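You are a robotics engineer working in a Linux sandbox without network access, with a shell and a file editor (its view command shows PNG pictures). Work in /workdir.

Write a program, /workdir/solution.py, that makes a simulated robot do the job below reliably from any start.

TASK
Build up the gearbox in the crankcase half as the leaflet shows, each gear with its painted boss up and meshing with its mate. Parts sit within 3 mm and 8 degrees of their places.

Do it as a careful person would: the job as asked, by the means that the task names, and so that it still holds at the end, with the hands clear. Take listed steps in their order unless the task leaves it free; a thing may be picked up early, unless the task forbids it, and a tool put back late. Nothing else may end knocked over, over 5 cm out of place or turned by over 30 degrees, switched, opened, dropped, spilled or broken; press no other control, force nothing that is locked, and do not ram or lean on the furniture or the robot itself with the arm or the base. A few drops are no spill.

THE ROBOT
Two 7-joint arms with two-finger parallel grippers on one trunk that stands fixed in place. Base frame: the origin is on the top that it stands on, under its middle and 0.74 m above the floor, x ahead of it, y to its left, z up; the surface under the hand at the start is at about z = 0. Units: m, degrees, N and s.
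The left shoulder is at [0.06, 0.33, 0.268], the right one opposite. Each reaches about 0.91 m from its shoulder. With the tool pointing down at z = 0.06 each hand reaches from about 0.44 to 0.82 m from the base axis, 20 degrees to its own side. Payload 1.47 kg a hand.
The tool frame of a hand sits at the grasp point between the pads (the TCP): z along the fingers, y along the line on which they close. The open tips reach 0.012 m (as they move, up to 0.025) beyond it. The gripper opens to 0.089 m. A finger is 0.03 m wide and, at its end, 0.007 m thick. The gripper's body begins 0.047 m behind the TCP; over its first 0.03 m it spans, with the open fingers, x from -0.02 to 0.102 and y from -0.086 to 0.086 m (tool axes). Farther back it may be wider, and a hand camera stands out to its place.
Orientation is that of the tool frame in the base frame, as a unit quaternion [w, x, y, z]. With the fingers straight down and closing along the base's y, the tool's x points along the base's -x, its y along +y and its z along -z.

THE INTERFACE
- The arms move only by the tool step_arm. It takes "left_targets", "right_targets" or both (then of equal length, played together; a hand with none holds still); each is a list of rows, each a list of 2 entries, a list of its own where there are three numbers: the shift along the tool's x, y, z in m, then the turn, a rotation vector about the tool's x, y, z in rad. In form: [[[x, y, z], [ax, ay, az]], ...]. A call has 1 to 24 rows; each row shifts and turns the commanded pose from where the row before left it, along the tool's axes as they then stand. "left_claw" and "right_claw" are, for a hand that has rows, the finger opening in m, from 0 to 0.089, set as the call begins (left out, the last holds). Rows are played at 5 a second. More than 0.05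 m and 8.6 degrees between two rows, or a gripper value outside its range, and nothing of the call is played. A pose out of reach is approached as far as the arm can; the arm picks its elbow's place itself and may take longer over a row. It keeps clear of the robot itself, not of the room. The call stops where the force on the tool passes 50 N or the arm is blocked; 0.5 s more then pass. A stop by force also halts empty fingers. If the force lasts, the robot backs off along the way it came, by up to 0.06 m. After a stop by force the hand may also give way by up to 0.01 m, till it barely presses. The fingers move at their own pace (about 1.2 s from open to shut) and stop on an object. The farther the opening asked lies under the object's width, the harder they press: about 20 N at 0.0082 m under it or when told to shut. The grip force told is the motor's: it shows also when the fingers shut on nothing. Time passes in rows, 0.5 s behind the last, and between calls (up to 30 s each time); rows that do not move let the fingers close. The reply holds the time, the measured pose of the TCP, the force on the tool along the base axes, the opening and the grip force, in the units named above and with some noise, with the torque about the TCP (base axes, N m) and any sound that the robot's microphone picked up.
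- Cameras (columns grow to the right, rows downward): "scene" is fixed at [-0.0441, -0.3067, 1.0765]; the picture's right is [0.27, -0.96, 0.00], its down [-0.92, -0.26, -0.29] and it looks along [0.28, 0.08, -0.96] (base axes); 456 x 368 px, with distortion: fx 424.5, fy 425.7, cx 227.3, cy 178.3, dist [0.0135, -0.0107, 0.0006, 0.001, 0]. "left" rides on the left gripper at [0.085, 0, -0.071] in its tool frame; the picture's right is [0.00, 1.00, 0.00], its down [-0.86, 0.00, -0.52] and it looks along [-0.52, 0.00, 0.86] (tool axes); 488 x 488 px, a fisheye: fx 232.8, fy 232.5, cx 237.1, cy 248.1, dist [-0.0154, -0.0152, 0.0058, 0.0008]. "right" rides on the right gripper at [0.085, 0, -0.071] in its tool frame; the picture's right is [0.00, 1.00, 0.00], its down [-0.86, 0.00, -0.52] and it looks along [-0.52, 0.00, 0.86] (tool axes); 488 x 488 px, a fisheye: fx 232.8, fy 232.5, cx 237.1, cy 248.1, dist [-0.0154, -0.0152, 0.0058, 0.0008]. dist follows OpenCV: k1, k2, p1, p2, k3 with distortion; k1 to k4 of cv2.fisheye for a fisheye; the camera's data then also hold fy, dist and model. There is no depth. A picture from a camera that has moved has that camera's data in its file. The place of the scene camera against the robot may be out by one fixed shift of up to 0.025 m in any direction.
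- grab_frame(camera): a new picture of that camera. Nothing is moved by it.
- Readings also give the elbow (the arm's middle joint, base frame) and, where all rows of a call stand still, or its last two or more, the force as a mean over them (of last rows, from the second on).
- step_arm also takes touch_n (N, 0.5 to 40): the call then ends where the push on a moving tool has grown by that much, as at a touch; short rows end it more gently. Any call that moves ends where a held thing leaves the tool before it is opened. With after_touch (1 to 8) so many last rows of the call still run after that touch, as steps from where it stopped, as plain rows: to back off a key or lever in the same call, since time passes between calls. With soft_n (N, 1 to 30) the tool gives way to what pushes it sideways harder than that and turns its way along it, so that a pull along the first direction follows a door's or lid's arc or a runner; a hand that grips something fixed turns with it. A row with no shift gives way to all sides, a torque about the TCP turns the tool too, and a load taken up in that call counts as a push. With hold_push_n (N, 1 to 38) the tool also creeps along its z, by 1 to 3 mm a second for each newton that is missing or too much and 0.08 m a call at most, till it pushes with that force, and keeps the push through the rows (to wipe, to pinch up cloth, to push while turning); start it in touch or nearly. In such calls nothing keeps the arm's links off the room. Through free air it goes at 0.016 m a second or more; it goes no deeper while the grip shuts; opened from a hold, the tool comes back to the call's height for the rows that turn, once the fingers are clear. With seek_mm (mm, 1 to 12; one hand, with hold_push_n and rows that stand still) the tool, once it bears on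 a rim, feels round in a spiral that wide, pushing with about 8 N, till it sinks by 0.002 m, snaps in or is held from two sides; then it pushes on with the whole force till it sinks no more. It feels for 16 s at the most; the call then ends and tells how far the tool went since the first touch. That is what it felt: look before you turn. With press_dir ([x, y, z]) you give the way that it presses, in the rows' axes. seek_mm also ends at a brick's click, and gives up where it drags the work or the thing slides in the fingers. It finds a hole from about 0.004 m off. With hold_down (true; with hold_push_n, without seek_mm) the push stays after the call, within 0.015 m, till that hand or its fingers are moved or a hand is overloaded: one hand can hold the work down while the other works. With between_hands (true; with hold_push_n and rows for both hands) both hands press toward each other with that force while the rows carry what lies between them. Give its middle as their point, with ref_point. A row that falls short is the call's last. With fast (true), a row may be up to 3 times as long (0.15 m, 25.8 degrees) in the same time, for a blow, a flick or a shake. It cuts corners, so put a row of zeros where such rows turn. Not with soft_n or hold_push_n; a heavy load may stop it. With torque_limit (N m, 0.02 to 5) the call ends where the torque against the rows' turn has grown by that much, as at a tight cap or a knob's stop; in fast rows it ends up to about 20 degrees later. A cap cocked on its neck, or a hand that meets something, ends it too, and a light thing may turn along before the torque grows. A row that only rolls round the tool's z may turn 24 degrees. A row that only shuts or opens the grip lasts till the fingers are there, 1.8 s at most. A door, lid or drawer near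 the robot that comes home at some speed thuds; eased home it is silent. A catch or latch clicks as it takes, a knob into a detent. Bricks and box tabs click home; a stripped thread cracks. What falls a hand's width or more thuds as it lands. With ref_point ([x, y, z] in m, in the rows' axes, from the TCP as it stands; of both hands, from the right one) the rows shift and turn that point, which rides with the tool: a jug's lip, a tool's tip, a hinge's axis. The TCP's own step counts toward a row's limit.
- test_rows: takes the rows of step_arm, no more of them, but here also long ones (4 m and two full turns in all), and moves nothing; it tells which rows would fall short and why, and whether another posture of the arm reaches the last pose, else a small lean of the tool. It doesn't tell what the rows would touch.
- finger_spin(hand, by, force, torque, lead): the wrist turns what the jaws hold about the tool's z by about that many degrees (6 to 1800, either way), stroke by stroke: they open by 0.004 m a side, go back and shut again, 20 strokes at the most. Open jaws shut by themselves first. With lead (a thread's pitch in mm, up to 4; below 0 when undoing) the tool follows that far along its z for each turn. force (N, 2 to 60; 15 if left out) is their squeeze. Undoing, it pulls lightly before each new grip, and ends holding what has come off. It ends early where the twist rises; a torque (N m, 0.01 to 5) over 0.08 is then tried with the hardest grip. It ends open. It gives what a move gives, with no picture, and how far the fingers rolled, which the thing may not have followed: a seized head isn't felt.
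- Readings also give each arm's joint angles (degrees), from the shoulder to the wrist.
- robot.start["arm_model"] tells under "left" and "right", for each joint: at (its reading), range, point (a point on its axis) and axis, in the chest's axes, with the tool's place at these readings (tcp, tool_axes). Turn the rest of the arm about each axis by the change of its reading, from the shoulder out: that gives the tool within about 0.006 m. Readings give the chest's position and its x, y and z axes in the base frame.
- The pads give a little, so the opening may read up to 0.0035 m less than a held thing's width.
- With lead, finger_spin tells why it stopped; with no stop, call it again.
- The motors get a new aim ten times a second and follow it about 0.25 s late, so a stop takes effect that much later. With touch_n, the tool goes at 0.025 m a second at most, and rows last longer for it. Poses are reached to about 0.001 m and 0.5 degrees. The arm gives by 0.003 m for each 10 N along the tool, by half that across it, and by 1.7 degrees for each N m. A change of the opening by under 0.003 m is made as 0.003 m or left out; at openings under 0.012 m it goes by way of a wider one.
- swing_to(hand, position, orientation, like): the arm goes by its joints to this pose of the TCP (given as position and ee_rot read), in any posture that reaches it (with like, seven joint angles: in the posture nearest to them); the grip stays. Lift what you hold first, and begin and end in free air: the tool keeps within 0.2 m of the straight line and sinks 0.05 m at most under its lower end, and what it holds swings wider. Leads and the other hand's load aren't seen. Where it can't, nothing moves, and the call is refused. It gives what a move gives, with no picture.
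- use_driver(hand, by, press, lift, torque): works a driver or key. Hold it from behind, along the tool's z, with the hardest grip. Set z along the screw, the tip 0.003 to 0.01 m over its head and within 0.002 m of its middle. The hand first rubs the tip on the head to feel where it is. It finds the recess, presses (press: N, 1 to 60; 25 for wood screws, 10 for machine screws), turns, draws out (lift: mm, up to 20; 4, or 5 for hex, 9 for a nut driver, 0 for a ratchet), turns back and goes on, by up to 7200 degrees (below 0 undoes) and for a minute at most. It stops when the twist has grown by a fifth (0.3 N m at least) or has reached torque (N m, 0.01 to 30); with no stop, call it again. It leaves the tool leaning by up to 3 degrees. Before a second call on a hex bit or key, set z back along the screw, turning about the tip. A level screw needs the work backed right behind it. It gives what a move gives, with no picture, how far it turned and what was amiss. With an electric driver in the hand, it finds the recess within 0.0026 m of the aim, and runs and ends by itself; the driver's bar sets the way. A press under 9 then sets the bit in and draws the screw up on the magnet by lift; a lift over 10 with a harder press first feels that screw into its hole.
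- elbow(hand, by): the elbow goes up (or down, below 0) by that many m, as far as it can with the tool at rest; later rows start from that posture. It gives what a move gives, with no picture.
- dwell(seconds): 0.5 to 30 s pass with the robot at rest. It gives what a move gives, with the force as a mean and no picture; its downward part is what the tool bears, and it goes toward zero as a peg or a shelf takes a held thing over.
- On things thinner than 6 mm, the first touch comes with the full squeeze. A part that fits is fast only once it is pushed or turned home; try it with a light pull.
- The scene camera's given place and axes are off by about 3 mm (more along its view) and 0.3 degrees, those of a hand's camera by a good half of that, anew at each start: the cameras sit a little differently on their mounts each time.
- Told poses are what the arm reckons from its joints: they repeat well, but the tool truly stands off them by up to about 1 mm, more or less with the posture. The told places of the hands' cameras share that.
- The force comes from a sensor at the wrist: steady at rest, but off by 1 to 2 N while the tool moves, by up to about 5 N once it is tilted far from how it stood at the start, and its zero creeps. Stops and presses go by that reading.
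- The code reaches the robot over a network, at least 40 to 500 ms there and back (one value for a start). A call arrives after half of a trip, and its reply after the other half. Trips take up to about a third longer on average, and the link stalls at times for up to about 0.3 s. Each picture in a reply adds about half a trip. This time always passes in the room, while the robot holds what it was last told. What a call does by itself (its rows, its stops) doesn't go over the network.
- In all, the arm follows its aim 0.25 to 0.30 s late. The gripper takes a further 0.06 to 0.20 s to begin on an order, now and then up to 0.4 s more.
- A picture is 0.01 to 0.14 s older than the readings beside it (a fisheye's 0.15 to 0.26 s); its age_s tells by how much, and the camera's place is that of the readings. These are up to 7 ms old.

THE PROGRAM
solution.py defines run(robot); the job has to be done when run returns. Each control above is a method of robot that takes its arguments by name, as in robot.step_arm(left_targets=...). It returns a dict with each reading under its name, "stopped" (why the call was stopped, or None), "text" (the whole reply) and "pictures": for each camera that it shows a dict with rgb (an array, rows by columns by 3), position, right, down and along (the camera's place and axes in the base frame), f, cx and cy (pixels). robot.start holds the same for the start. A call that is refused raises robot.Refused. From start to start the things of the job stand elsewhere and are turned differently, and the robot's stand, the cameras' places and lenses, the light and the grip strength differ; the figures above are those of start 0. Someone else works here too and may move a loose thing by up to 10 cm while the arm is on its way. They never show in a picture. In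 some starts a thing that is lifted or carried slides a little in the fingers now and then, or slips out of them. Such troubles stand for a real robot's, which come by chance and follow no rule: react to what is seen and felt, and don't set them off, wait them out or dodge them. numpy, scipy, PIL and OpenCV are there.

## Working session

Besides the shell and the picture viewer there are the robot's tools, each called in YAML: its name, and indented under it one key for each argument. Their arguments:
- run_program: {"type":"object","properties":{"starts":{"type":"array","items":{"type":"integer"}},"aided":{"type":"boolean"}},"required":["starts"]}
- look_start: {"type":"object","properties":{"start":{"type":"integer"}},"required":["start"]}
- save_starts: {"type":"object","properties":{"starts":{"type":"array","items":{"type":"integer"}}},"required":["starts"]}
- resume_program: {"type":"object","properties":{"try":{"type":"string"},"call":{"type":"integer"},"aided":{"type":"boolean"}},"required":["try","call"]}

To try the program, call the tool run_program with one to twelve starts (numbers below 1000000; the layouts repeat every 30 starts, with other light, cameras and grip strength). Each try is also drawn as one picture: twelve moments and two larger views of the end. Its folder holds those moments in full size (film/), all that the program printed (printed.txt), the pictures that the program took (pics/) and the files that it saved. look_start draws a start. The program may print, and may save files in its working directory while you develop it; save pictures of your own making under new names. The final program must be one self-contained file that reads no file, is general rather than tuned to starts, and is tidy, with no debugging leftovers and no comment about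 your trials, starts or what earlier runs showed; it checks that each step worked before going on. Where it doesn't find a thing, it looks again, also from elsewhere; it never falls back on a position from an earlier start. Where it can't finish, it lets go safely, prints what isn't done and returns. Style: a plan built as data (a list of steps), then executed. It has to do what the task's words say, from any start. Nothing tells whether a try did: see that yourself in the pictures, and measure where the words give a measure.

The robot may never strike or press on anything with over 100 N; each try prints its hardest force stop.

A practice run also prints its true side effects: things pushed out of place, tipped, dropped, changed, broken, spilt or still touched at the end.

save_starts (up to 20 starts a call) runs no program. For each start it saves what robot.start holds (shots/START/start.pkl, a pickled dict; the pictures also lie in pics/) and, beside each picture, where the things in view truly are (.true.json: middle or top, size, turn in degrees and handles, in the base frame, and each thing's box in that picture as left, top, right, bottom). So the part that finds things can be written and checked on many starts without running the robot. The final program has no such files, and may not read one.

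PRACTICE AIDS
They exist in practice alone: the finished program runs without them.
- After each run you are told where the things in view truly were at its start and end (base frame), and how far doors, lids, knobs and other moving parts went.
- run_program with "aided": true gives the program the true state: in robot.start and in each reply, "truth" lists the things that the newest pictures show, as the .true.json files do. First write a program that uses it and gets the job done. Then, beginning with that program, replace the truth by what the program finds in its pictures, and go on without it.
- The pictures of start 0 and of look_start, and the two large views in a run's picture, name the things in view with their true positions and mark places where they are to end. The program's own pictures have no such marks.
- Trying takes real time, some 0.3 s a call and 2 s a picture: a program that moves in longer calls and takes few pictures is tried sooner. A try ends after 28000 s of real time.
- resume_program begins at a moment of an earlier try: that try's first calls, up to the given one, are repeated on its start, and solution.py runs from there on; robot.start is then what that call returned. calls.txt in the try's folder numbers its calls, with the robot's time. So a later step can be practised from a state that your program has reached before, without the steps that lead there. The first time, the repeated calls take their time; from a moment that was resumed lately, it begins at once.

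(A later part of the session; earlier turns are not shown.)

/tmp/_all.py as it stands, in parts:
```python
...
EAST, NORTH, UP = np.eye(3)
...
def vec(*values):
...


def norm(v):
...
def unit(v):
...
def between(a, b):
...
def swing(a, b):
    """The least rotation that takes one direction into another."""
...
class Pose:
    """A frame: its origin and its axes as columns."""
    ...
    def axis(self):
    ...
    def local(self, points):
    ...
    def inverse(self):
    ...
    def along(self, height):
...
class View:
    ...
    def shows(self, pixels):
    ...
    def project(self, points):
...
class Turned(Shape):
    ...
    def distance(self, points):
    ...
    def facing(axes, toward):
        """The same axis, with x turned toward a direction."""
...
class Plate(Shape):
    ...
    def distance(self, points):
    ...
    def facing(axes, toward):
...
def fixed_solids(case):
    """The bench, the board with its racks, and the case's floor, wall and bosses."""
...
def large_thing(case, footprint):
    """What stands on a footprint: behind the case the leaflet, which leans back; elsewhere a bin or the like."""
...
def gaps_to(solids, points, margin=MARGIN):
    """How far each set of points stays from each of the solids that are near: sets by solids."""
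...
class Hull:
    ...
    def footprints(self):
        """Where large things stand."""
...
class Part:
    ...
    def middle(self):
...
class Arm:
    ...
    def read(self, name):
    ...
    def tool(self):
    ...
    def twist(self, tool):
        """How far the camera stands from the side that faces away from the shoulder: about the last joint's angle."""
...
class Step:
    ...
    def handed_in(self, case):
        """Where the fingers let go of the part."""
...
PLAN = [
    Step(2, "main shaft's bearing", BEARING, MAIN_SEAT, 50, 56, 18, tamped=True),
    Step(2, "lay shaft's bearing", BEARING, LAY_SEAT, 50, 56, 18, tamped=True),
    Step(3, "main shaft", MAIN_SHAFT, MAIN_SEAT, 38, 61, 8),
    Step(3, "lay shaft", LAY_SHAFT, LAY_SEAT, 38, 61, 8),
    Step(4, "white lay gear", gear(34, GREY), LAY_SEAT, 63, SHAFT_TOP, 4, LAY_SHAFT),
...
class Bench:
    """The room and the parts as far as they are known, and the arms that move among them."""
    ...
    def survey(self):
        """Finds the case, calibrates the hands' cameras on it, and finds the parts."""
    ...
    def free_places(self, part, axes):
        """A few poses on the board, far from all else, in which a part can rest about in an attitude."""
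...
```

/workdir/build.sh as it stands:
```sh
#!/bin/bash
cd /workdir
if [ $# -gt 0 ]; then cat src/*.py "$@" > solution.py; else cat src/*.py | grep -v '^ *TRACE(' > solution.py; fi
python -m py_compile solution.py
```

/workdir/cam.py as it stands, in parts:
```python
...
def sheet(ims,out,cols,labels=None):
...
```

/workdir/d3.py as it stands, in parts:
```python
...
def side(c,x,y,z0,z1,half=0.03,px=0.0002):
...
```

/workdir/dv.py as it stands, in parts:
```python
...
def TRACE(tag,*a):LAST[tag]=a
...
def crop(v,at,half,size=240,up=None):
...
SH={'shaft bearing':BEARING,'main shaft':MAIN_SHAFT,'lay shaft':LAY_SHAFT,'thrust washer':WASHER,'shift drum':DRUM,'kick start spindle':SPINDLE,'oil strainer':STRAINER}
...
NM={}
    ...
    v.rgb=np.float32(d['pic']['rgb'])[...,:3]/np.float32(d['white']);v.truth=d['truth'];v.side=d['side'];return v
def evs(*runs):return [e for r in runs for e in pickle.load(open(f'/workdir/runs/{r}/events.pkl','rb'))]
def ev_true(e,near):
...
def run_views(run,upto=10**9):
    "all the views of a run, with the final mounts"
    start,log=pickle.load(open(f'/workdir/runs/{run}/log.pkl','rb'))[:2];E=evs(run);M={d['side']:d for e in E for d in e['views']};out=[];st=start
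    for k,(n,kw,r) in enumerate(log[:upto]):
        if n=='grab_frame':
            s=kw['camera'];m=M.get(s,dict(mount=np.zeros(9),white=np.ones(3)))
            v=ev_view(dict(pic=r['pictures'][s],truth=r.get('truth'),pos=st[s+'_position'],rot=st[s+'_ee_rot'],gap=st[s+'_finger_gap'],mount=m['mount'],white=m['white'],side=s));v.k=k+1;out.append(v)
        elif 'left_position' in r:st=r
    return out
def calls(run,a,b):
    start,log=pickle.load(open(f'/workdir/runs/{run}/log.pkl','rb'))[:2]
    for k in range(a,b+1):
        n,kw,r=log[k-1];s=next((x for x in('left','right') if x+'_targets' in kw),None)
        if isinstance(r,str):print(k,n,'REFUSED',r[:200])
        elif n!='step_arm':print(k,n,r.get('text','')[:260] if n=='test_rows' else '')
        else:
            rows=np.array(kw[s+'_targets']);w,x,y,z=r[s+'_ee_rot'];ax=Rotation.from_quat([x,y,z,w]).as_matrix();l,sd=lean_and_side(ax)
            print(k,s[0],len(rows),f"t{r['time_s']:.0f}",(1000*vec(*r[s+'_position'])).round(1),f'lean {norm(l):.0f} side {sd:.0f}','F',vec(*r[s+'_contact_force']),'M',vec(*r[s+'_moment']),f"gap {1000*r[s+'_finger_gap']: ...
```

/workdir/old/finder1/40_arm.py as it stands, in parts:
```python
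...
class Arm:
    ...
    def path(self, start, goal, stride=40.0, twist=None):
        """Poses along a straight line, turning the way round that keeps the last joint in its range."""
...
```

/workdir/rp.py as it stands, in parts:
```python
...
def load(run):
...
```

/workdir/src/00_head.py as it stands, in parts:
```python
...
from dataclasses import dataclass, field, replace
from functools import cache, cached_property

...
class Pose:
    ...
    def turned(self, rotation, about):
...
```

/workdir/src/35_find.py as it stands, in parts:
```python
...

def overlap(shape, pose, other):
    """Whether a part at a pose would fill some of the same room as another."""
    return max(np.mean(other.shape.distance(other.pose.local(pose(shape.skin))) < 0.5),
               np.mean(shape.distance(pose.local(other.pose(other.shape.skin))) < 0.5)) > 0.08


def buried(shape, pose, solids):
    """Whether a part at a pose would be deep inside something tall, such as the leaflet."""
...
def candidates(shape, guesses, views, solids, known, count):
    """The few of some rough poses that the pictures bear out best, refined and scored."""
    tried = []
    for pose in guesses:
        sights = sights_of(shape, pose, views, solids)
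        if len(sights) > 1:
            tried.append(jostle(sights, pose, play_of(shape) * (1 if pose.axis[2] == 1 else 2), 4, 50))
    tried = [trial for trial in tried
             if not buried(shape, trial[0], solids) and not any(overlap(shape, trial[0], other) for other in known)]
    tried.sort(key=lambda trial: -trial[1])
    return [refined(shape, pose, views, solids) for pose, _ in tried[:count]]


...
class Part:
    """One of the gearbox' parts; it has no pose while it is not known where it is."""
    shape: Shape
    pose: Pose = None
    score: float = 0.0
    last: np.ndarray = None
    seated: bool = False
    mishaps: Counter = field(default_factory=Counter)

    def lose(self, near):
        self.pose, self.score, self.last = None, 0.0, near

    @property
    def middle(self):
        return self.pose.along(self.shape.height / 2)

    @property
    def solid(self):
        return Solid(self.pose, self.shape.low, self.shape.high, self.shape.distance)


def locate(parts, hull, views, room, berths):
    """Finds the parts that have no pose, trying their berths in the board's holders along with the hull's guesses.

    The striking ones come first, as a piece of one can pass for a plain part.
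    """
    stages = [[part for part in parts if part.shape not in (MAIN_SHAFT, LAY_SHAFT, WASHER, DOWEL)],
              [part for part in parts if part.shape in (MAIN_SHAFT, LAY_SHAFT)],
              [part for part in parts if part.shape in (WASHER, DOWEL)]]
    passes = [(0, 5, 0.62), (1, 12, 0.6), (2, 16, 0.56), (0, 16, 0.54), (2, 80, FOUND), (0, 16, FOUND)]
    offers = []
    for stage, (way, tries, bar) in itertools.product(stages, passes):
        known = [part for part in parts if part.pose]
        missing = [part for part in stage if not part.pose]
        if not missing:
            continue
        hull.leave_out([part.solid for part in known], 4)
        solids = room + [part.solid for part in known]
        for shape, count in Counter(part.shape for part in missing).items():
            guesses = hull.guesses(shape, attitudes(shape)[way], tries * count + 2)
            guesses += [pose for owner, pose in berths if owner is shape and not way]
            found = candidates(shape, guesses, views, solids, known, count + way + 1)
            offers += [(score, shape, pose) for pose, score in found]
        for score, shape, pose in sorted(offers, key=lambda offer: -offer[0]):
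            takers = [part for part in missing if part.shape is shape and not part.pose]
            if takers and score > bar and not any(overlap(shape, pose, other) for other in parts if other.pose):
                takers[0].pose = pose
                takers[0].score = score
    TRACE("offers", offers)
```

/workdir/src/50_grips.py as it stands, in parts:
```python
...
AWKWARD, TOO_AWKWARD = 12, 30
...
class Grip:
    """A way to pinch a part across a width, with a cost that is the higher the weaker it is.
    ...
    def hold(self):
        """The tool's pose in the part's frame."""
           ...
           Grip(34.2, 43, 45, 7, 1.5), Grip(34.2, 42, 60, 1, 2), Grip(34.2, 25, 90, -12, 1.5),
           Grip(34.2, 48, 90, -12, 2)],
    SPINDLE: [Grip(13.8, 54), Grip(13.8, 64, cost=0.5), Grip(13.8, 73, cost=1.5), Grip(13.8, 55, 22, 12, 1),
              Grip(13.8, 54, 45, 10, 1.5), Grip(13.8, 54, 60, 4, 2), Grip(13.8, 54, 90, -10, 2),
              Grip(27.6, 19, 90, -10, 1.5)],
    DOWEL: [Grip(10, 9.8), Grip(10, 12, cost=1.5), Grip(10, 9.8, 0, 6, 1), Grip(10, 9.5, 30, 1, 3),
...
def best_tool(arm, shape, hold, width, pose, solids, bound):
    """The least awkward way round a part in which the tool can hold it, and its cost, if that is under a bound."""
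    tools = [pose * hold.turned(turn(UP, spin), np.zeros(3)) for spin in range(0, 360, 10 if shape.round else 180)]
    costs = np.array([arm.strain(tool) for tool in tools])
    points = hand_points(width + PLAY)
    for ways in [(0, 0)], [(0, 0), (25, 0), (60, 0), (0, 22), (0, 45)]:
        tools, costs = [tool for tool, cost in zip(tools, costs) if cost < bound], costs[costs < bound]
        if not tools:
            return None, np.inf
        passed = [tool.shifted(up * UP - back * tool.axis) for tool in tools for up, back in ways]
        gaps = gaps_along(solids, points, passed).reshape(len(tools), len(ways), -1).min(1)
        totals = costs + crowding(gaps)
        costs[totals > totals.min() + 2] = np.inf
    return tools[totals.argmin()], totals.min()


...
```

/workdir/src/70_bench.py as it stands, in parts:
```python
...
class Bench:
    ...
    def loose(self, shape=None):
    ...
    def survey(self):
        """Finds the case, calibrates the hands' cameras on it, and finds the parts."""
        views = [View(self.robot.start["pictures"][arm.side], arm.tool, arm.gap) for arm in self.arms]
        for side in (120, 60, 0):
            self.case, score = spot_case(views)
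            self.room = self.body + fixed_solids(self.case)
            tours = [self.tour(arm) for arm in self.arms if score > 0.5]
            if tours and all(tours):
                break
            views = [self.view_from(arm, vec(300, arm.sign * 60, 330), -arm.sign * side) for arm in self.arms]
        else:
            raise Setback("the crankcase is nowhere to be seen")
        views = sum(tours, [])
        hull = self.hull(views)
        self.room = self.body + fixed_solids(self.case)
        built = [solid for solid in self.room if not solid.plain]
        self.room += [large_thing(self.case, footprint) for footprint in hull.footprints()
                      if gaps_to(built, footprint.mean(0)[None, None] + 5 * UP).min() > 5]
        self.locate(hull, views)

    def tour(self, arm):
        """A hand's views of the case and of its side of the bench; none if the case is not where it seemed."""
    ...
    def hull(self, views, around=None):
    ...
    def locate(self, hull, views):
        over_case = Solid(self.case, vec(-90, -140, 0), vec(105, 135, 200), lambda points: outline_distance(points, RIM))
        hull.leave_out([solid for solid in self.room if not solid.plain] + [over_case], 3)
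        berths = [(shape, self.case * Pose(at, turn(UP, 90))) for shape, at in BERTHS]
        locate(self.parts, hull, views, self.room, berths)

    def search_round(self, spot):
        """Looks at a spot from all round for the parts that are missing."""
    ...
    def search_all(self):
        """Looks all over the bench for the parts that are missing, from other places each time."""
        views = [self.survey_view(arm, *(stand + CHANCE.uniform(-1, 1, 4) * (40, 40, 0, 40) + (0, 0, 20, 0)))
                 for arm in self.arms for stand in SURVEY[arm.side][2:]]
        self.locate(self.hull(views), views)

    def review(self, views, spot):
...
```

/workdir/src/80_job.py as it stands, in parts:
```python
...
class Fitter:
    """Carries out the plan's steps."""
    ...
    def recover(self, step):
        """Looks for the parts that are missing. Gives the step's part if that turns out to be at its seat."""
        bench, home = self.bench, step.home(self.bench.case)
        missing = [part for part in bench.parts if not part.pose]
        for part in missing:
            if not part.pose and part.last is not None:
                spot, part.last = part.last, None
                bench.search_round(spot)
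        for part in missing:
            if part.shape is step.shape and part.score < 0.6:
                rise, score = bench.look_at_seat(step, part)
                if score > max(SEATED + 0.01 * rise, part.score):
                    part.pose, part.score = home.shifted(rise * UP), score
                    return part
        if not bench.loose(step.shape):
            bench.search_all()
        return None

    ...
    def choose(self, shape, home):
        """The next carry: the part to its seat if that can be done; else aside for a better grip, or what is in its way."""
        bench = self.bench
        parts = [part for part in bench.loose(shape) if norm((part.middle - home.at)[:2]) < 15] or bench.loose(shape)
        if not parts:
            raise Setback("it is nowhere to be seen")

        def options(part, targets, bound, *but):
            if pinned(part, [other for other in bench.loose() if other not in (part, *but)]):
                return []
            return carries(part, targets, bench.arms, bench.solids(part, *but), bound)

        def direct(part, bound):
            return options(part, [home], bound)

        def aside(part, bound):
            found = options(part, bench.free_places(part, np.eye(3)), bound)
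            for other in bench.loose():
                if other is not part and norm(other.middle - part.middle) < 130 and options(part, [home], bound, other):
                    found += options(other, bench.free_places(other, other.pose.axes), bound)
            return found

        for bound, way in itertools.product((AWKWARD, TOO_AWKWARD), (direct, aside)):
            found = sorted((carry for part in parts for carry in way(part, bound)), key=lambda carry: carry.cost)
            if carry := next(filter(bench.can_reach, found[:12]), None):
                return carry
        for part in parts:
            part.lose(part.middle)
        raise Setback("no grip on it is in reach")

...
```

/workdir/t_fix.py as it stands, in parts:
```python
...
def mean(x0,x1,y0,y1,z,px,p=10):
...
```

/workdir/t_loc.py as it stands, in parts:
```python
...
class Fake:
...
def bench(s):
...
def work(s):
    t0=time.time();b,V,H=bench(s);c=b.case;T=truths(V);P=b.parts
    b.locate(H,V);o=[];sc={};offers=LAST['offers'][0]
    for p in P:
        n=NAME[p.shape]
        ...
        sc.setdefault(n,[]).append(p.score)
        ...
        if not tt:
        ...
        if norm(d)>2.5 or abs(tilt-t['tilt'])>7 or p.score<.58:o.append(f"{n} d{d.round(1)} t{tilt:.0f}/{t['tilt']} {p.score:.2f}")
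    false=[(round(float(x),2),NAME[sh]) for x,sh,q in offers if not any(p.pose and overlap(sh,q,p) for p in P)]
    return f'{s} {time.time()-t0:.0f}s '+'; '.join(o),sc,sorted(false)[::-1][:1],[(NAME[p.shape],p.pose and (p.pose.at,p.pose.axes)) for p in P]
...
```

View /workdir/v/a.png

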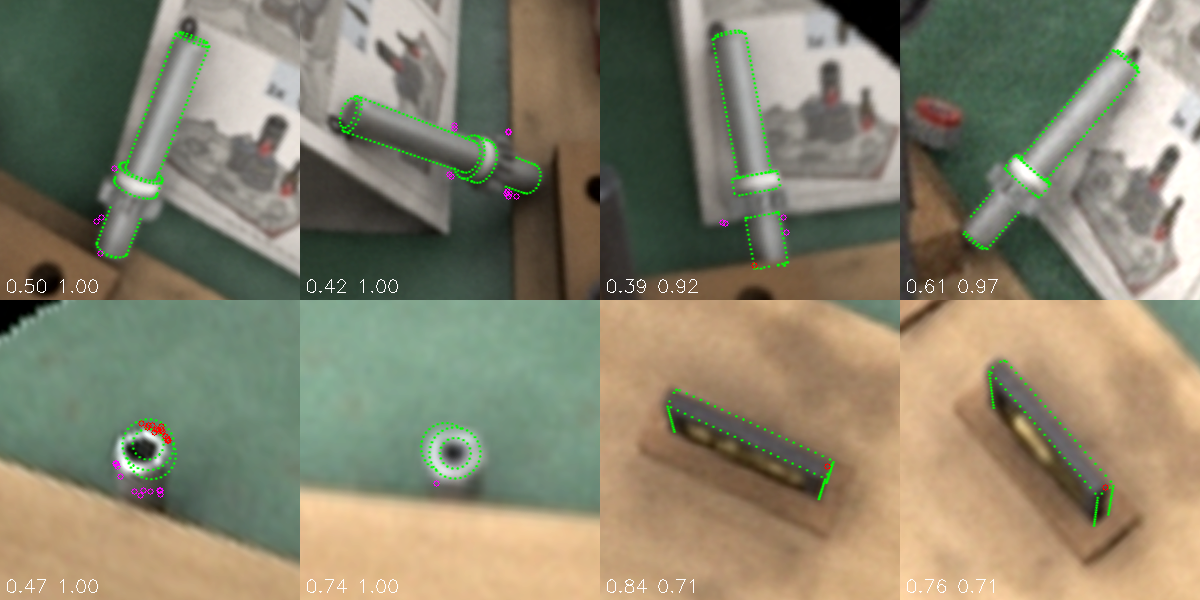

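```bash
cd /workdir && export OMP_NUM_THREADS=1 OPENBLAS_NUM_THREADS=1; python - <<'EOF'
p='src/35_find.py';s=open(p).read()
s=s.replace('''    """One of the gearbox' parts; it has no pose while it is not known where it is."""
    shape: Shape
    pose: Pose = None
    score: float = 0.0
    last: np.ndarray = None
''','''    """One of the gearbox' parts. While it is not known where it is, it has no pose, but leads: spots to look at."""
    shape: Shape
    pose: Pose = None
    score: float = 0.0
    leads: list = field(default_factory=list)
''')
s=s.replace("self.pose, self.score, self.last = None, 0.0, near","self.pose, self.score, self.leads = None, 0.0, [near]")
s=s.replace('''    The striking ones come first, as a piece of one can pass for a plain part.
''','''    The striking ones come first, as a piece of one can pass for a plain part. Gives the doubtful finds, the best first.
''')
s=s.replace('''        for score, shape, pose in sorted(offers, key=lambda offer: -offer[0]):
            takers = [part for part in missing if part.shape is shape and not part.pose]
            if takers and score > bar and not any(overlap(shape, pose, other) for other in parts if other.pose):
                takers[0].pose = pose
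                takers[0].score = score
    TRACE("offers", offers)
''','''        offers.sort(key=lambda offer: -offer[0])
        for score, shape, pose in offers:
            takers = [part for part in missing if part.shape is shape and not part.pose]
            if takers and score > bar and is_vacant(shape, pose, parts):
                takers[0].pose, takers[0].score = pose, score
    TRACE("offers", offers)
    return [(shape, pose.along(shape.height / 2)) for _, shape, pose in offers if is_vacant(shape, pose, parts)]
''')
s=s.replace('''def overlap(shape, pose, other):
    """Whether a part at a pose would fill some of the same room as another."""
    return max(np.mean(other.shape.distance(other.pose.local(pose(shape.skin))) < 0.5),
               np.mean(shape.distance(pose.local(other.pose(other.shape.skin))) < 0.5)) > 0.08
''','''def is_vacant(shape, pose, parts):
    """Whether a part at a pose would fill none of the same room as the known ones."""
    return all(np.mean(other.shape.distance(other.pose.local(pose(shape.skin))) < 0.5) < 0.08
               and np.mean(shape.distance(pose.local(other.pose(other.shape.skin))) < 0.5) < 0.08
               for other in parts if other.pose)
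''')
s=s.replace('''    tried = [trial for trial in tried
             if not buried(shape, trial[0], solids) and not any(overlap(shape, trial[0], other) for other in known)]
''','''    tried = [trial for trial in tried if not buried(shape, trial[0], solids) and is_vacant(shape, trial[0], known)]
''')
open(p,'w').write(s)
p='src/70_bench.py';s=open(p).read()
s=s.replace('''        self.locate(hull, views)

    def tour''','''        self.note_leads(self.locate(hull, views))

    def tour''')
s=s.replace('''        locate(self.parts, hull, views, self.room, berths)
''','''        return locate(self.parts, hull, views, self.room, berths)

    def note_leads(self, doubtful):
        for part, (shape, spot) in itertools.product(self.parts, doubtful):
            if not part.pose and part.shape is shape and len(part.leads) < 2 and all(norm(spot - lead) > 80 for lead in part.leads):
                part.leads.append(spot)
''')
s=s.replace("        self.locate(self.hull(views), views)\n","        self.note_leads(self.locate(self.hull(views), views))\n")
open(p,'w').write(s)
p='src/80_job.py';s=open(p).read()
s=s.replace('''            if not part.pose and part.last is not None:
                spot, part.last = part.last, None
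                bench.search_round(spot)
''','''            while not part.pose and part.leads:
                bench.search_round(part.leads.pop(0))
''')
open(p,'w').write(s)
s=open('t_loc.py').read().replace("if not any(p.pose and overlap(sh,q,p) for p in P)]","if is_vacant(sh,q,P)]");open('t_loc.py','w').write(s)
EOF
cat > t_plan.py <<'EOF'
from t_loc import *
LOC=pickle.load(open('loc.pkl','rb'))
def laid(s):
    b,V,H=bench(s);c=b.case
    b.parts=[Part(SH[n],Pose(*p) if p else Pose(c.at+[121,174.3,17.2],swing(UP,unit(vec(.76,.05,.65))))) for n,p in LOC[s]];return b
def work(s):
    t0=time.time();b=laid(s);c=b.case
    F=Fitter(b);o=[];arms=''
    for st in PLAN:
        for k in range(4):
            home=st.handed_in(c);keep=b.loose(st.shape)
            try:cy=F.choose(st.shape,home)
            except Setback as e:o.append(f'FAIL {st.name}');p=keep[0];p.pose=st.home(c);p.seated=True;break
            arms+=cy.arm.side[0];seat=cy.target is home;g=cy.grip
            if not seat or cy.cost>6 or g.tilt:o.append(f"{st.name}{'' if seat else ' ASIDE '+NM[cy.part.shape]+str((cy.target.at-c.at).round()[:2])} {cy.arm.side[0]} {cy.cost:.1f} g{g.height},{g.tilt},{g.roll}")
            cy.part.pose=st.home(c) if seat else cy.target;cy.part.seated=seat
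            if seat:break
        else:o.append('LOOP')
    return f'{s} {time.time()-t0:.0f}s {arms} '+'; '.join(o)
if __name__=='__main__':
    from multiprocessing import Pool
    for r in Pool(2).map(work,list(map(int,sys.argv[1:])) or range(30),1):print(r)
EOF
time python t_plan.py
```

```text
multiprocessing.pool.RemoteTraceback: 
"""
Traceback (most recent call last):
  File "/workdir/t_plan.py", line 12, in work
    try:cy=F.choose(st.shape,home)
           ~~~~~~~~^^^^^^^^^^^^^^^
  File "/tmp/_all.py", line 1704, in choose
    if carry := next(filter(bench.can_reach, found[:12]), None):
                ~~~~^^^^^^^^^^^^^^^^^^^^^^^^^^^^^^^^^^^^^^^^^^^
  File "/tmp/_all.py", line 1467, in can_reach
    self.make_way(carry.arm)
    ~~~~~~~~~~~~~^^^^^^^^^^^
  File "/tmp/_all.py", line 1463, in make_way
    other.play(other.rows(self.route(other, other.rest)))
    ~~~~~~~~~~^^^^^^^^^^^^^^^^^^^^^^^^^^^^^^^^^^^^^^^^^^^
  File "/tmp/_all.py", line 1134, in play
    if stopped := self.order(self.robot.step_arm, **{f"{self.side}_targets": rows[first:first + 24]}, **options):
                             ^^^^^^^^^^^^^^^^^^^
AttributeError: 'Fake' object has no attribute 'step_arm'
"""

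The above exception was the direct cause of the following exception:

Traceback (most recent call last):
  File "/workdir/t_plan.py", line 22, in <module>
    for r in Pool(2).map(work,list(map(int,sys.argv[1:])) or range(30),1):print(r)
             ~~~~~~~~~~~^^^^^^^^^^^^^^^^^^^^^^^^^^^^^^^^^^^^^^^^^^^^^^^^^
AttributeError: 'Fake' object has no attribute 'step_arm'

real	1m51.475s
user	3m25.168s
sys	0m5.328s
```

```bash
cd /workdir && export OMP_NUM_THREADS=1 OPENBLAS_NUM_THREADS=1; python - <<'EOF'
s=open('t_plan.py').read()
s=s.replace("""    b,V,H=bench(s);c=b.case
""","""    import os
    f=f'/tmp/foot{s}.pkl'
    if not os.path.exists(f):
        b,V,H=bench(s);built=[x for x in b.body+fixed_solids(b.case) if not x.plain]
        pickle.dump((b.case.at,[x for x in H.footprints() if gaps_to(built,x.mean(0)[None,None]+5*UP).min()>5]),open(f,'wb'))
    at,fp=pickle.load(open(f,'rb'));b=Bench(Fake(s));b.case=c=Pose(at);b.room=b.body+fixed_solids(c)+[large_thing(c,x) for x in fp];b.make_way=lambda a:None
""")
open('t_plan.py','w').write(s)
EOF
time python t_plan.py
```

```text
0 29s rrrrrrrrrrrrrrrrrr lay shaft's bearing r 3.7 g3,15,0; near dowel r 7.8 g9.5,30,0
1 35s rlllrlrlrlrrlrllrl lay shaft's bearing l 3.4 g3,15,0
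2 38s rlllrlrlrlrllllllrl lay shaft's thrust washer ASIDE shift drum[ 20. 193.] l 0.1 g48,0,0; kick start spindle l 5.4 g54,60,0
3 37s llllrlrlrlrlrrllll lay shaft's thrust washer r 5.3 g0.9,45,180
4 52s llllrrlrlrrrllrll FAIL red main gear; shift drum l 5.0 g42,60,180; near dowel l 6.7 g9.5,30,0
5 31s rlllllrlrlrlllllll lay shaft's thrust washer l 7.5 g-5,0,180
6 40s lrllrlrlrlrrrrlrlrl lay shaft's thrust washer ASIDE kick start spindle[-130.  133.] r 0.1 g54,0,0
7 75s rlllrrlrlllrrrlrl lay shaft's bearing l 5.1 g3,15,0; red main gear ASIDE kick start spindle[  35. -212.] r 5.1 g19,90,180; FAIL kick start spindle; FAIL near dowel
8 36s rlllrlrlrlrlllllrll lay shaft's thrust washer ASIDE shift drum[  4. 208.] l 0.1 g48,0,0
9 37s rlllrlrlrllrrllrlrl blue main gear ASIDE kick start spindle[ 48. 213.] l 4.0 g19,90,0; kick start spindle r 4.7 g54,60,0
10 36s rlllrrrlrlrrrlrrll lay shaft's thrust washer r 7.0 g0.9,45,180
11 37s llllrlrlrlrrlrlllrl lay shaft's thrust washer ASIDE shift drum[  5. 193.] l 0.0 g48,0,0
12 33s lrllrrrlrlrrrrllrl lay shaft's thrust washer r 7.1 g0.9,32,0
13 34s rlrrrrrrrlrrrlrrrr 
14 33s rrllrlrlrlrlllllrll lay shaft's thrust washer ASIDE shift drum[  5. 193.] l 0.1 g48,0,0
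15 29s rrllrlrlllrllllrll 
16 37s rrllrlrlrlrllrllrll lay shaft's thrust washer ASIDE shift drum[  4. 193.] l 0.0 g48,0,0; kick start spindle l 5.5 g54,90,180
17 29s llllrlrlrlrlrlllll 
18 30s llllrlrlrlrrrlllll lay shaft's bearing l 3.4 g3,15,0; lay shaft's thrust washer r 6.7 g0.9,45,180
19 31s rlllrlrlrlrlllllrl lay shaft's bearing l 3.4 g3,15,0
20 28s rrllrlrlrlrlrlllrl main shaft's bearing r 3.1 g3,15,0; lay shaft's bearing r 5.1 g2.6,30,0
21 27s rrllrlrlrlrrrlllrl main shaft l 4.1 g48,45,0
22 38s rlllllrlrlrlllllll lay shaft's thrust washer ASIDE shift drum[ -10. -212.] l 0.1 g48,0,0; FAIL near dowel
23 28s rlllrlrlrlrlllllll kick start spindle l 5.8 g54,90,180
24 30s lrllllrlrlrllllllll lay shaft's thrust washer ASIDE kick start spindle[  5. 313.] l 0.1 g54,0,0
25 30s rlllrlrlrlrrlllrll 
26 34s rrlrrrrrrrrrrllrrr 
27 34s lrllrlrlrlrrrlllrl 
28 32s rrllrlrlrlrrrlllll 
29 43s rrllrlrlrrrrrrrll FAIL blue main gear; lay shaft's thrust washer ASIDE shift drum[-131.  133.] r 0.0 g48,0,0; FAIL kick start spindle
real	9m4.378s
user	17m29.614s
sys	0m6.207s
```

```bash
cd /workdir && export OMP_NUM_THREADS=1 OPENBLAS_NUM_THREADS=1; cat > _a.py <<'EOF'
from t_plan import *
ims=[]
for s,name in (4,'red marked main gear'),(7,'kick start spindle'),(7,'dowel'),(22,'dowel'),(29,'kick start spindle'),(9,'kick start spindle'):
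    b=laid(s);V,c=survey(s);ps=[p for p in b.parts if p.shape is SH[name]];p=min(ps,key=lambda p:abs(p.pose.axis[2]))
    print(s,name,'case',c.at,'at',p.middle,'rel',p.middle-c.at,'axis',p.pose.axis)
    for q in b.parts:
        if q is not p and norm(q.middle-p.middle)<110:print('     ',NM[q.shape],q.middle-p.middle,q.pose.axis)
    VV=sorted([v for v in V if v.shows(v.project(p.middle))],key=lambda v:norm(v.pose.at-p.middle))[:2]
    for v in VV:ims.append(crop(v,p.middle,85,300)[0])
sheet(ims,'a',4)
EOF
python _a.py
```

```text
4 red marked main gear case [319. -53.   0.] at [373.1  145.85  20.1 ] rel [ 54.1  198.85  20.1 ] axis [-0.  0.  1.]
      lay shaft [38.44 39.27 43.55] [-0. -0.  1.]
      yellow main gear [-39.62  64.6    0.  ] [ 0. -0.  1.]
      shift drum [-51.15  31.56   9.  ] [ 0.99 -0.14 -0.  ]
7 kick start spindle case [319.  47.   0.] at [310.83 219.    26.  ] rel [ -8.17 172.    26.  ] axis [ 1.    0.01 -0.  ]
      red main gear [55.75  2.49 -5.9 ] [-0. -0.  1.]
      yellow main gear [-8.83 71.13 -5.9 ] [ 0. -0.  1.]
      thrust washer [-63.1   20.47  -5.  ] [-0.  0.  1.]
      thrust washer [-62.88  80.48  -5.  ] [-0. -0.  1.]
7 dowel case [319.  47.   0.] at [ 126.98 -126.19    5.  ] rel [-192.02 -173.19    5.  ] axis [-1.   -0.02  0.  ]
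      oil strainer [ 65.46 -54.78  24.  ] [-0. -0.  1.]
22 dowel case [369.  97.   0.] at [ 508.72 -236.91    5.  ] rel [ 139.72 -333.91    5.  ] axis [-0.98  0.19 -0.  ]
      red lay gear [-70.9   -1.56  15.1 ] [-0. -0.  1.]
29 kick start spindle case [369. -53.   0.] at [385.93 303.31  26.  ] rel [ 16.93 356.31  26.  ] axis [-1.   -0.02  0.  ]
      yellow main gear [ 17.74 -97.85  -5.9 ] [-0. -0.  1.]
      blue main gear [-56.7    0.49  -5.9 ] [-0. -0.  1.]
9 kick start spindle case [369. -53.   0.] at [381.86 282.8   31.32] rel [ 12.86 335.8   31.32] axis [-0.95  0.22  0.24]
      yellow main gear [  1.73 -73.62 -11.22] [-0. -0.  1.]
      blue main gear [-24.61   2.19 -11.22] [-0. -0.  1.]
```

View /workdir/v/a.png

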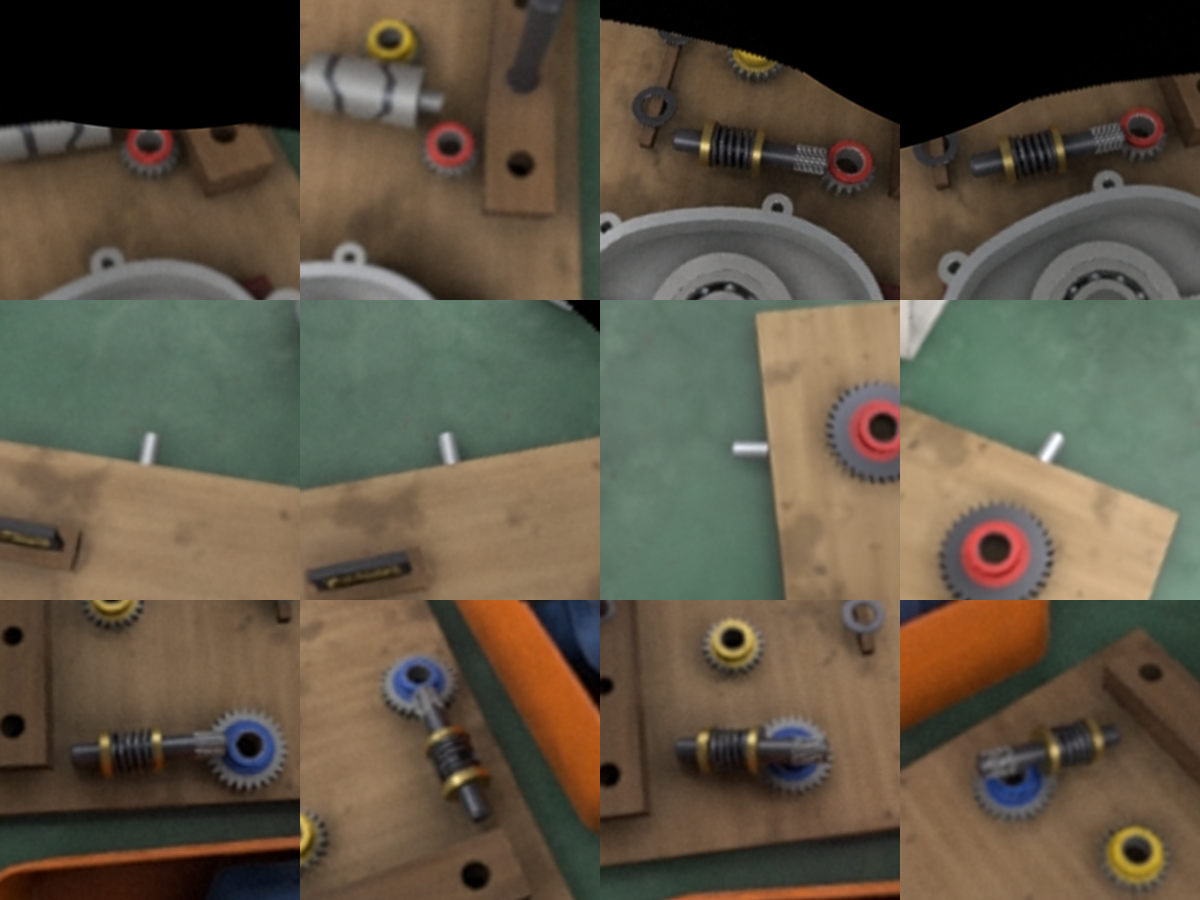

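```bash
cd /workdir && export OMP_NUM_THREADS=1 OPENBLAS_NUM_THREADS=1; python - <<'EOF'
p='src/50_grips.py';s=open(p).read()
s=s.replace('''    tools = [pose * hold.turned(''','''    pose = Pose(pose.at, shape.facing(pose.axes, vec(0.001, 0, 1)))
    tools = [pose * hold.turned(''')
s=s.replace("Grip(27.6, 19, 90, -10, 1.5)],","Grip(27.6, 19, 90, -10, 1.5), Grip(27.6, 19, 90, -5, 4), Grip(13.8, 52, 90, -4.5, 4.5)],")
s=s.replace("Grip(34.2, 48, 90, -12, 2)],","Grip(34.2, 48, 90, -12, 2), Grip(34.2, 34, 90, -6, 4)],")
open(p,'w').write(s)
p='src/80_job.py';s=open(p).read()
a=s.index("        def aside(part, bound):");b=s.index("            found = sorted((carry for part in parts")
s=s[:a]+'''        def aside(part, bound, blindly=False):
            found = [] if blindly else options(part, bench.free_places(part, np.eye(3)), bound)
            for other in bench.loose():
                if other is not part and norm(other.middle - part.middle) < 120:
                    if blindly or options(part, [home], bound, other):
                        found += options(other, bench.free_places(other, np.eye(3)), bound)
                        found += options(other, bench.free_places(other, other.pose.axes), bound)
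            return found

        ways = [(way, bound) for bound in (AWKWARD, TOO_AWKWARD) for way in (direct, aside)]
        for way, bound in ways + [(partial(aside, blindly=True), TOO_AWKWARD)]:
'''+s[b:]
open(p,'w').write(s)
p='src/00_head.py';s=open(p).read()
s=s.replace("import cache, cached_property","import cache, cached_property, partial");open(p,'w').write(s)
EOF
time python t_plan.py 4 7 22 29 9 2 16 23
```

```text
4 45s llllrllrlrlrrrrlrll red main gear ASIDE shift drum[-176.  -70.] l 6.4 g34,90,180; shift drum r 9.9 g48,90,180; near dowel l 6.7 g9.5,30,0
7 45s rlllrrlrlllrrrlrrll lay shaft's bearing l 5.3 g3,15,0; red main gear ASIDE kick start spindle[  35. -212.] r 4.4 g19,90,180; kick start spindle r 9.2 g52,90,180; near dowel l 9.1 g12.5,90,180
22 40s rlllllrlrlrllllllrl lay shaft's thrust washer ASIDE shift drum[ -10. -212.] l 0.1 g48,0,0; near dowel r 8.6 g12.5,90,180
29 44s rrllrlrlrllrrrrrrrll blue main gear ASIDE kick start spindle[ 49. 269.] l 6.5 g19,90,0; lay shaft's thrust washer ASIDE shift drum[-131.  133.] r 0.0 g48,0,0; kick start spindle r 3.9 g54,45,0
9 38s rlllrlrlrllrrllrlrl blue main gear ASIDE kick start spindle[ 48. 213.] l 3.8 g19,90,0; kick start spindle r 4.5 g54,60,0
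2 38s rlllrlrlrlrllllllrl lay shaft's thrust washer ASIDE shift drum[ 19. 193.] l 0.1 g48,0,0; kick start spindle l 5.2 g54,60,0
16 40s rrllrlrlrlrllrllrll lay shaft's thrust washer ASIDE shift drum[  4. 193.] l 0.0 g48,0,0; kick start spindle l 5.1 g54,90,180
23 27s rlllrlrlrlrlllllll kick start spindle l 5.2 g54,90,180
real	2m47.671s
user	5m16.300s
sys	0m3.141s
```

```bash
cd /workdir && df -h . | tail -1; du -sh runs; cat > x_trace.py <<'EOF'


# ======== dev tracing
import pickle as _pk, time as _tm, builtins as _bi
np.set_printoptions(precision=2,suppress=True,linewidth=200)
_NAMES={s.shape:s.name.split("'s ")[-1].replace('far ','').replace('near ','') for s in PLAN}
_OUT=[];_EV=[]
def _p(*a):_OUT.append(' '.join(map(str,a)))
def print(*a):_p('>>>',f'[{len(_R.log)}]',*a);_bi.print(f'[{len(_R.log)}]',*a)
class _Rec:
    def __init__(s,r):s.r=r;s.start=r.start;s.Refused=r.Refused;s.log=[];s.t=0;s.truth=None
    def __getattr__(s,n):
        f=getattr(s.r,n)
        def g(**k):
            try:r=f(**k)
            except s.Refused as e:s.log.append((n,k,str(e)));_p('    REFUSED',n,str(e)[:200]);raise
            s.t=r.get('time_s',s.t)
            if n=='grab_frame':s.truth=r.get('truth')
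            s.log.append((n,k,{a:b for a,b in r.items() if a!='truth' or n=='grab_frame'}))
            if r.get('stopped') and 'as much as was asked' not in r['stopped']:_p('    !',len(s.log),r['stopped'][:110])
            if n=='test_rows' and 'short' in r['text']:_p('    test:',r['text'][:200])
            snd=[l for l in r.get('text','').split('\n') if 'sound' in l or 'heard' in l or 'microphone' in l]
            if snd:_p('    snd',len(s.log),snd[0][:100])
            return r
        return g
def _true(shape,near):
    key=_NAMES[shape].split();c=[t for t in (_R.truth or []) if all(k in t['name'] for k in key)]
    if not c:return ''
    t=min(c,key=lambda t:norm(1000*vec(*t['centre'])-near));return f"true d{(near-1000*vec(*t['centre'])).round(1)} t{t['tilt']}"
_P=lambda p:None if p is None else (p.at.copy(),p.axes.copy())
def _ev(tag,part,**k):
    b=_F.bench
    _EV.append(dict(k=len(_R.log),tag=tag,i=b.parts.index(part),name=_NAMES[part.shape],case=_P(b.case),parts=[(_P(p.pose),p.seated) for p in b.parts],mounts={a.side:(a.mount.copy(),a.white.copy()) for a in b.arms},**k))
def TRACE(tag,*a):
    h=f'  [{len(_R.log)}] {tag}'
    if tag=='carry':
        c=a[0];g=c.grip;_p(f"== {h} t{_R.t:.0f} {_NAMES[c.part.shape]} {'seat' if a[1] else 'ASIDE '+str(c.target.at.round())} {c.arm.side} cost {c.cost:.1f} grip {g.height},{g.tilt},{g.short},{g.roll} at {c.part.middle.round()} tilt {between(c.source.axis,UP):.0f} twist {c.arm.twist(c.pick):.0f}>{c.arm.twist(c.place):.0f}")
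    elif tag=='offers':pass
    elif tag=='review':
        if a[1]<.5:_p(h,_NAMES[a[0].shape],f'{a[1]:.2f}/{a[0].score:.2f}');_ev(tag,a[0])
    elif tag=='inspect':p,q,sc,cs=a;m=q.along(p.shape.height/2);_p(h,(m-p.middle).round(1),f'tilt {between(q.axis,UP):.1f} score {sc:.2f} {cs:.2f} was {p.score:.2f}',_true(p.shape,m));_ev(tag,p,pose=_P(q))
    elif tag=='closed':_p(h,f"gap {a[0].gap:.1f} force {a[0].read('finger_force')} off {a[1].local(a[0].tool.at).round(1)}")
    elif tag=='held':
        v,c,q,sc=a;sh=c.part.shape;a0=c.held;a1=v.tool.inverse()*q
        _p(h,(a1.along(sh.height/2)-a0.along(sh.height/2)).round(1),f'tilt {between(a0.axis,a1.axis):.1f} sc {sc:.2f}',_true(sh,q.along(sh.height/2)));_ev(tag,c.part,held=_P(a0),pose=_P(q),pick=_P(c.pick),grip=vars(c.grip))
    elif tag in('down','seek','on','twist','push'):c=a[0];_p(h,f'left {a[1]:.1f} F',c.arm.read('contact_force'),'xy',(c.pose.at[:2]-c.target.at[:2]).round(1))
    elif tag=='seat':
        v,st,p,r,m,sh=a;k=m.argmax();home=st.home(_F.bench.case)
        _p(h,f'rise {r[k]} sc {m[k]:.2f} at0 {m[:7].max():.2f} share {sh:.2f}',_true(st.shape,home.along(st.shape.height/2)));_ev(tag,p,step=PLAN.index(st))
    else:_p(h,*[np.round(x,2) if isinstance(x,(float,np.ndarray)) else x for x in a])
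_run=run;_Fi=Fitter.__init__
def _init(s,b):
    global _F;_F=s;_Fi(s,b)
Fitter.__init__=_init
_loc=Bench.locate
def _locate(s,h,v):
    was=[p for p in s.parts if not p.pose];r=_loc(s,h,v)
    _p(f'  [{len(_R.log)}] locate','; '.join(f"{_NAMES[p.shape]} {p.score:.2f}"+(f" {p.middle.round()} t{between(p.pose.axis,UP):.0f} {_true(p.shape,p.middle)}" if len(was)<5 else '') if p.pose else 'MISSING '+_NAMES[p.shape] for p in was if len(was)<5 or p.score<.6))
    if was:_ev('locate',was[0],was=[s.parts.index(p) for p in was],views=len(v))
    return r
Bench.locate=_locate
def run(robot):
    global _R;_R=_Rec(robot);t=_tm.process_time()
    try:_run(_R)
    finally:
        print('sim',round(_R.t),'cpu',round(_tm.process_time()-t))
        if type(robot).__name__!='Replay':
            _pk.dump((robot.start,_R.log),open('log.pkl','wb'));_pk.dump(_EV,open('events.pkl','wb'));open('trace.txt','w').write('\n'.join(_OUT)+'\n')
EOF
./build.sh x_trace.py && python -c "import solution"
```

```text
/dev/vda        252G  3.0G   79G   4% /
1.5G	runs
```

run_program:
  starts: [17,2]
  aided: true

```text
start 17: the program ran to its end; ended at 871 s after 417 calls; force stops 0; side effects: none; picture: runs/021_start17/film.png
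truly, at the start (base frame, m): shaft bearing middle [0.2, -0.046, 0.018], turned -167.0 degrees; shaft bearing middle [0.229, 0.399, 0.018], turned -1.0 degrees; main shaft middle [0.461, 0.235, 0.065], turned -90.0 degrees; lay shaft middle [0.462, 0.285, 0.065], turned -90.0 degrees; white marked lay gear middle [0.448, -0.18, 0.02], turned -90.0 degrees; red marked main gear middle [0.512, 0.308, 0.014], turned -61.0 degrees; red marked lay gear middle [0.438, -0.308, 0.02], turned -122.0 degrees; yellow marked main gear middle [0.368, 0.308, 0.02], turned 98.0 degrees; yellow marked lay gear middle [0.362, -0.148, 0.02], turned -23.0 degrees; blue marked main gear middle [0.517, 0.399, 0.015], turned 129.0 degrees; blue marked lay gear middle [0.332, -0.297, 0.02], turned -107.0 degrees; thrust washer middle [0.298, 0.24, 0.021], turned -90.0 degrees; thrust washer middle [0.298, 0.3, 0.021], turned -90.0 degrees; shift drum middle [0.39, 0.404, 0.058], turned 64.0 degrees; kick start spindle middle [0.329, 0.221, 0.056], turned 52.0 degrees; oil strainer middle [0.243, -0.18, 0.029], turned -90.0 degrees
truly, at the end (base frame, m): shaft bearing middle [0.369, 0.047, 0.056], turned 176.0 degrees; main shaft middle [0.369, 0.047, 0.09], turned -91.0 degrees; lay shaft middle [0.369, 0.005, 0.09], turned -128.0 degrees; white marked lay gear middle [0.37, 0.005, 0.071], turned -20.0 degrees; red marked main gear middle [0.369, 0.047, 0.087], turned 141.0 degrees; red marked lay gear middle [0.369, 0.005, 0.087], turned -18.0 degrees; yellow marked main gear middle [0.369, 0.047, 0.103], turned 45.0 degrees; yellow marked lay gear middle [0.37, 0.005, 0.103], turned 27.0 degrees; blue marked main gear middle [0.369, 0.047, 0.119], turned 70.0 degrees; blue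 marked lay gear middle [0.369, 0.005, 0.119], turned -27.0 degrees; thrust washer middle [0.369, 0.005, 0.128], turned -120.0 degrees; thrust washer middle [0.369, 0.046, 0.128], turned -90.0 degrees; shift drum middle [0.429, 0.028, 0.084], turned 44.0 degrees; kick start spindle middle [0.357, -0.054, 0.082], turned 2.0 degrees; oil strainer middle [0.313, 0.039, 0.053], turned -90.0 degrees; hollow dowel middle [0.443, 0.135, 0.06], turned 171.0 degrees
[417] The gearbox is built up.
[417] sim 871 cpu 66

start 2: the program ran to its end; ended at 1706 s after 654 calls; force stops 0; side effects: none; picture: runs/021_start2/film.png
truly, at the start (base frame, m): shaft bearing middle [0.196, -0.018, 0.018], turned 24.0 degrees; shaft bearing middle [0.241, 0.333, 0.018], turned 20.0 degrees; main shaft middle [0.398, 0.381, 0.064], turned 65.0 degrees; lay shaft middle [0.462, 0.285, 0.065], turned -90.0 degrees; white marked lay gear middle [0.446, -0.159, 0.02], turned -30.0 degrees; red marked main gear middle [0.425, 0.22, 0.02], turned 89.0 degrees; red marked lay gear middle [0.511, -0.303, 0.016], turned 118.0 degrees; yellow marked main gear middle [0.379, 0.305, 0.02], turned -80.0 degrees; yellow marked lay gear middle [0.347, -0.186, 0.02], turned -147.0 degrees; blue marked main gear middle [0.311, 0.394, 0.02], turned -20.0 degrees; blue marked lay gear middle [0.414, -0.306, 0.02], turned 168.0 degrees; thrust washer middle [0.298, 0.24, 0.021], turned -90.0 degrees; thrust washer middle [0.298, 0.3, 0.021], turned -90.0 degrees; shift drum middle [0.321, 0.246, 0.058], turned 86.0 degrees; kick start spindle middle [0.389, 0.362, 0.026], turned -108.0 degrees; oil strainer middle [0.243, -0.18, 0.029], turned -90.0 degrees
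truly, at the end (base frame, m): shaft bearing middle [0.369, 0.047, 0.056], turned 43.0 degrees; main shaft middle [0.369, 0.047, 0.09], turned -32.0 degrees; lay shaft middle [0.369, 0.005, 0.09], turned -130.0 degrees; white marked lay gear middle [0.37, 0.005, 0.071], turned 63.0 degrees; red marked main gear middle [0.369, 0.047, 0.087], turned -23.0 degrees; red marked lay gear middle [0.369, 0.005, 0.087], turned 175.0 degrees; yellow marked main gear middle [0.369, 0.047, 0.103], turned -127.0 degrees; yellow marked lay gear middle [0.369, 0.005, 0.103], turned -97.0 degrees; blue marked main gear middle [0.369, 0.047, 0.119], turned -131.0 degrees; blue marked lay gear middle [0.421, -0.018, 0.049], turned 92.0 degrees; thrust washer middle [0.298, 0.24, 0.021], turned -90.0 degrees; thrust washer middle [0.298, 0.3, 0.021], turned -90.0 degrees; shift drum middle [0.321, 0.246, 0.058], turned 86.0 degrees; kick start spindle middle [0.389, 0.362, 0.026], turned -108.0 degrees; oil strainer middle [0.243, -0.18, 0.029], turned -90.0 degrees; hollow dowel middle [0.254, -0.111, 0.022], turned -170.0 degrees
[157] red main gear: it is not where it was
[282] blue lay gear: it slipped out of the fingers
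[329] blue lay gear: it is nowhere to be seen
[347] blue lay gear: no grip on it is in reach
[355] blue lay gear: the left arm fell short
[391] blue lay gear: it is nowhere to be seen
[444] blue lay gear: it is nowhere to be seen
[511] blue lay gear: it is nowhere to be seen
[533] blue lay gear: something is not where it was
[549] blue lay gear: no grip on it is in reach
[592] blue lay gear: no grip on it is in reach
[633] blue lay gear: it is nowhere to be seen
[650] blue lay gear: no grip on it is in reach
[654] Not done: blue lay gear, main shaft's thrust washer, lay shaft's thrust washer, shift drum, kick start spindle, far dowel, near dowel, oil strainer
[654] sim 1706 cpu 307
```

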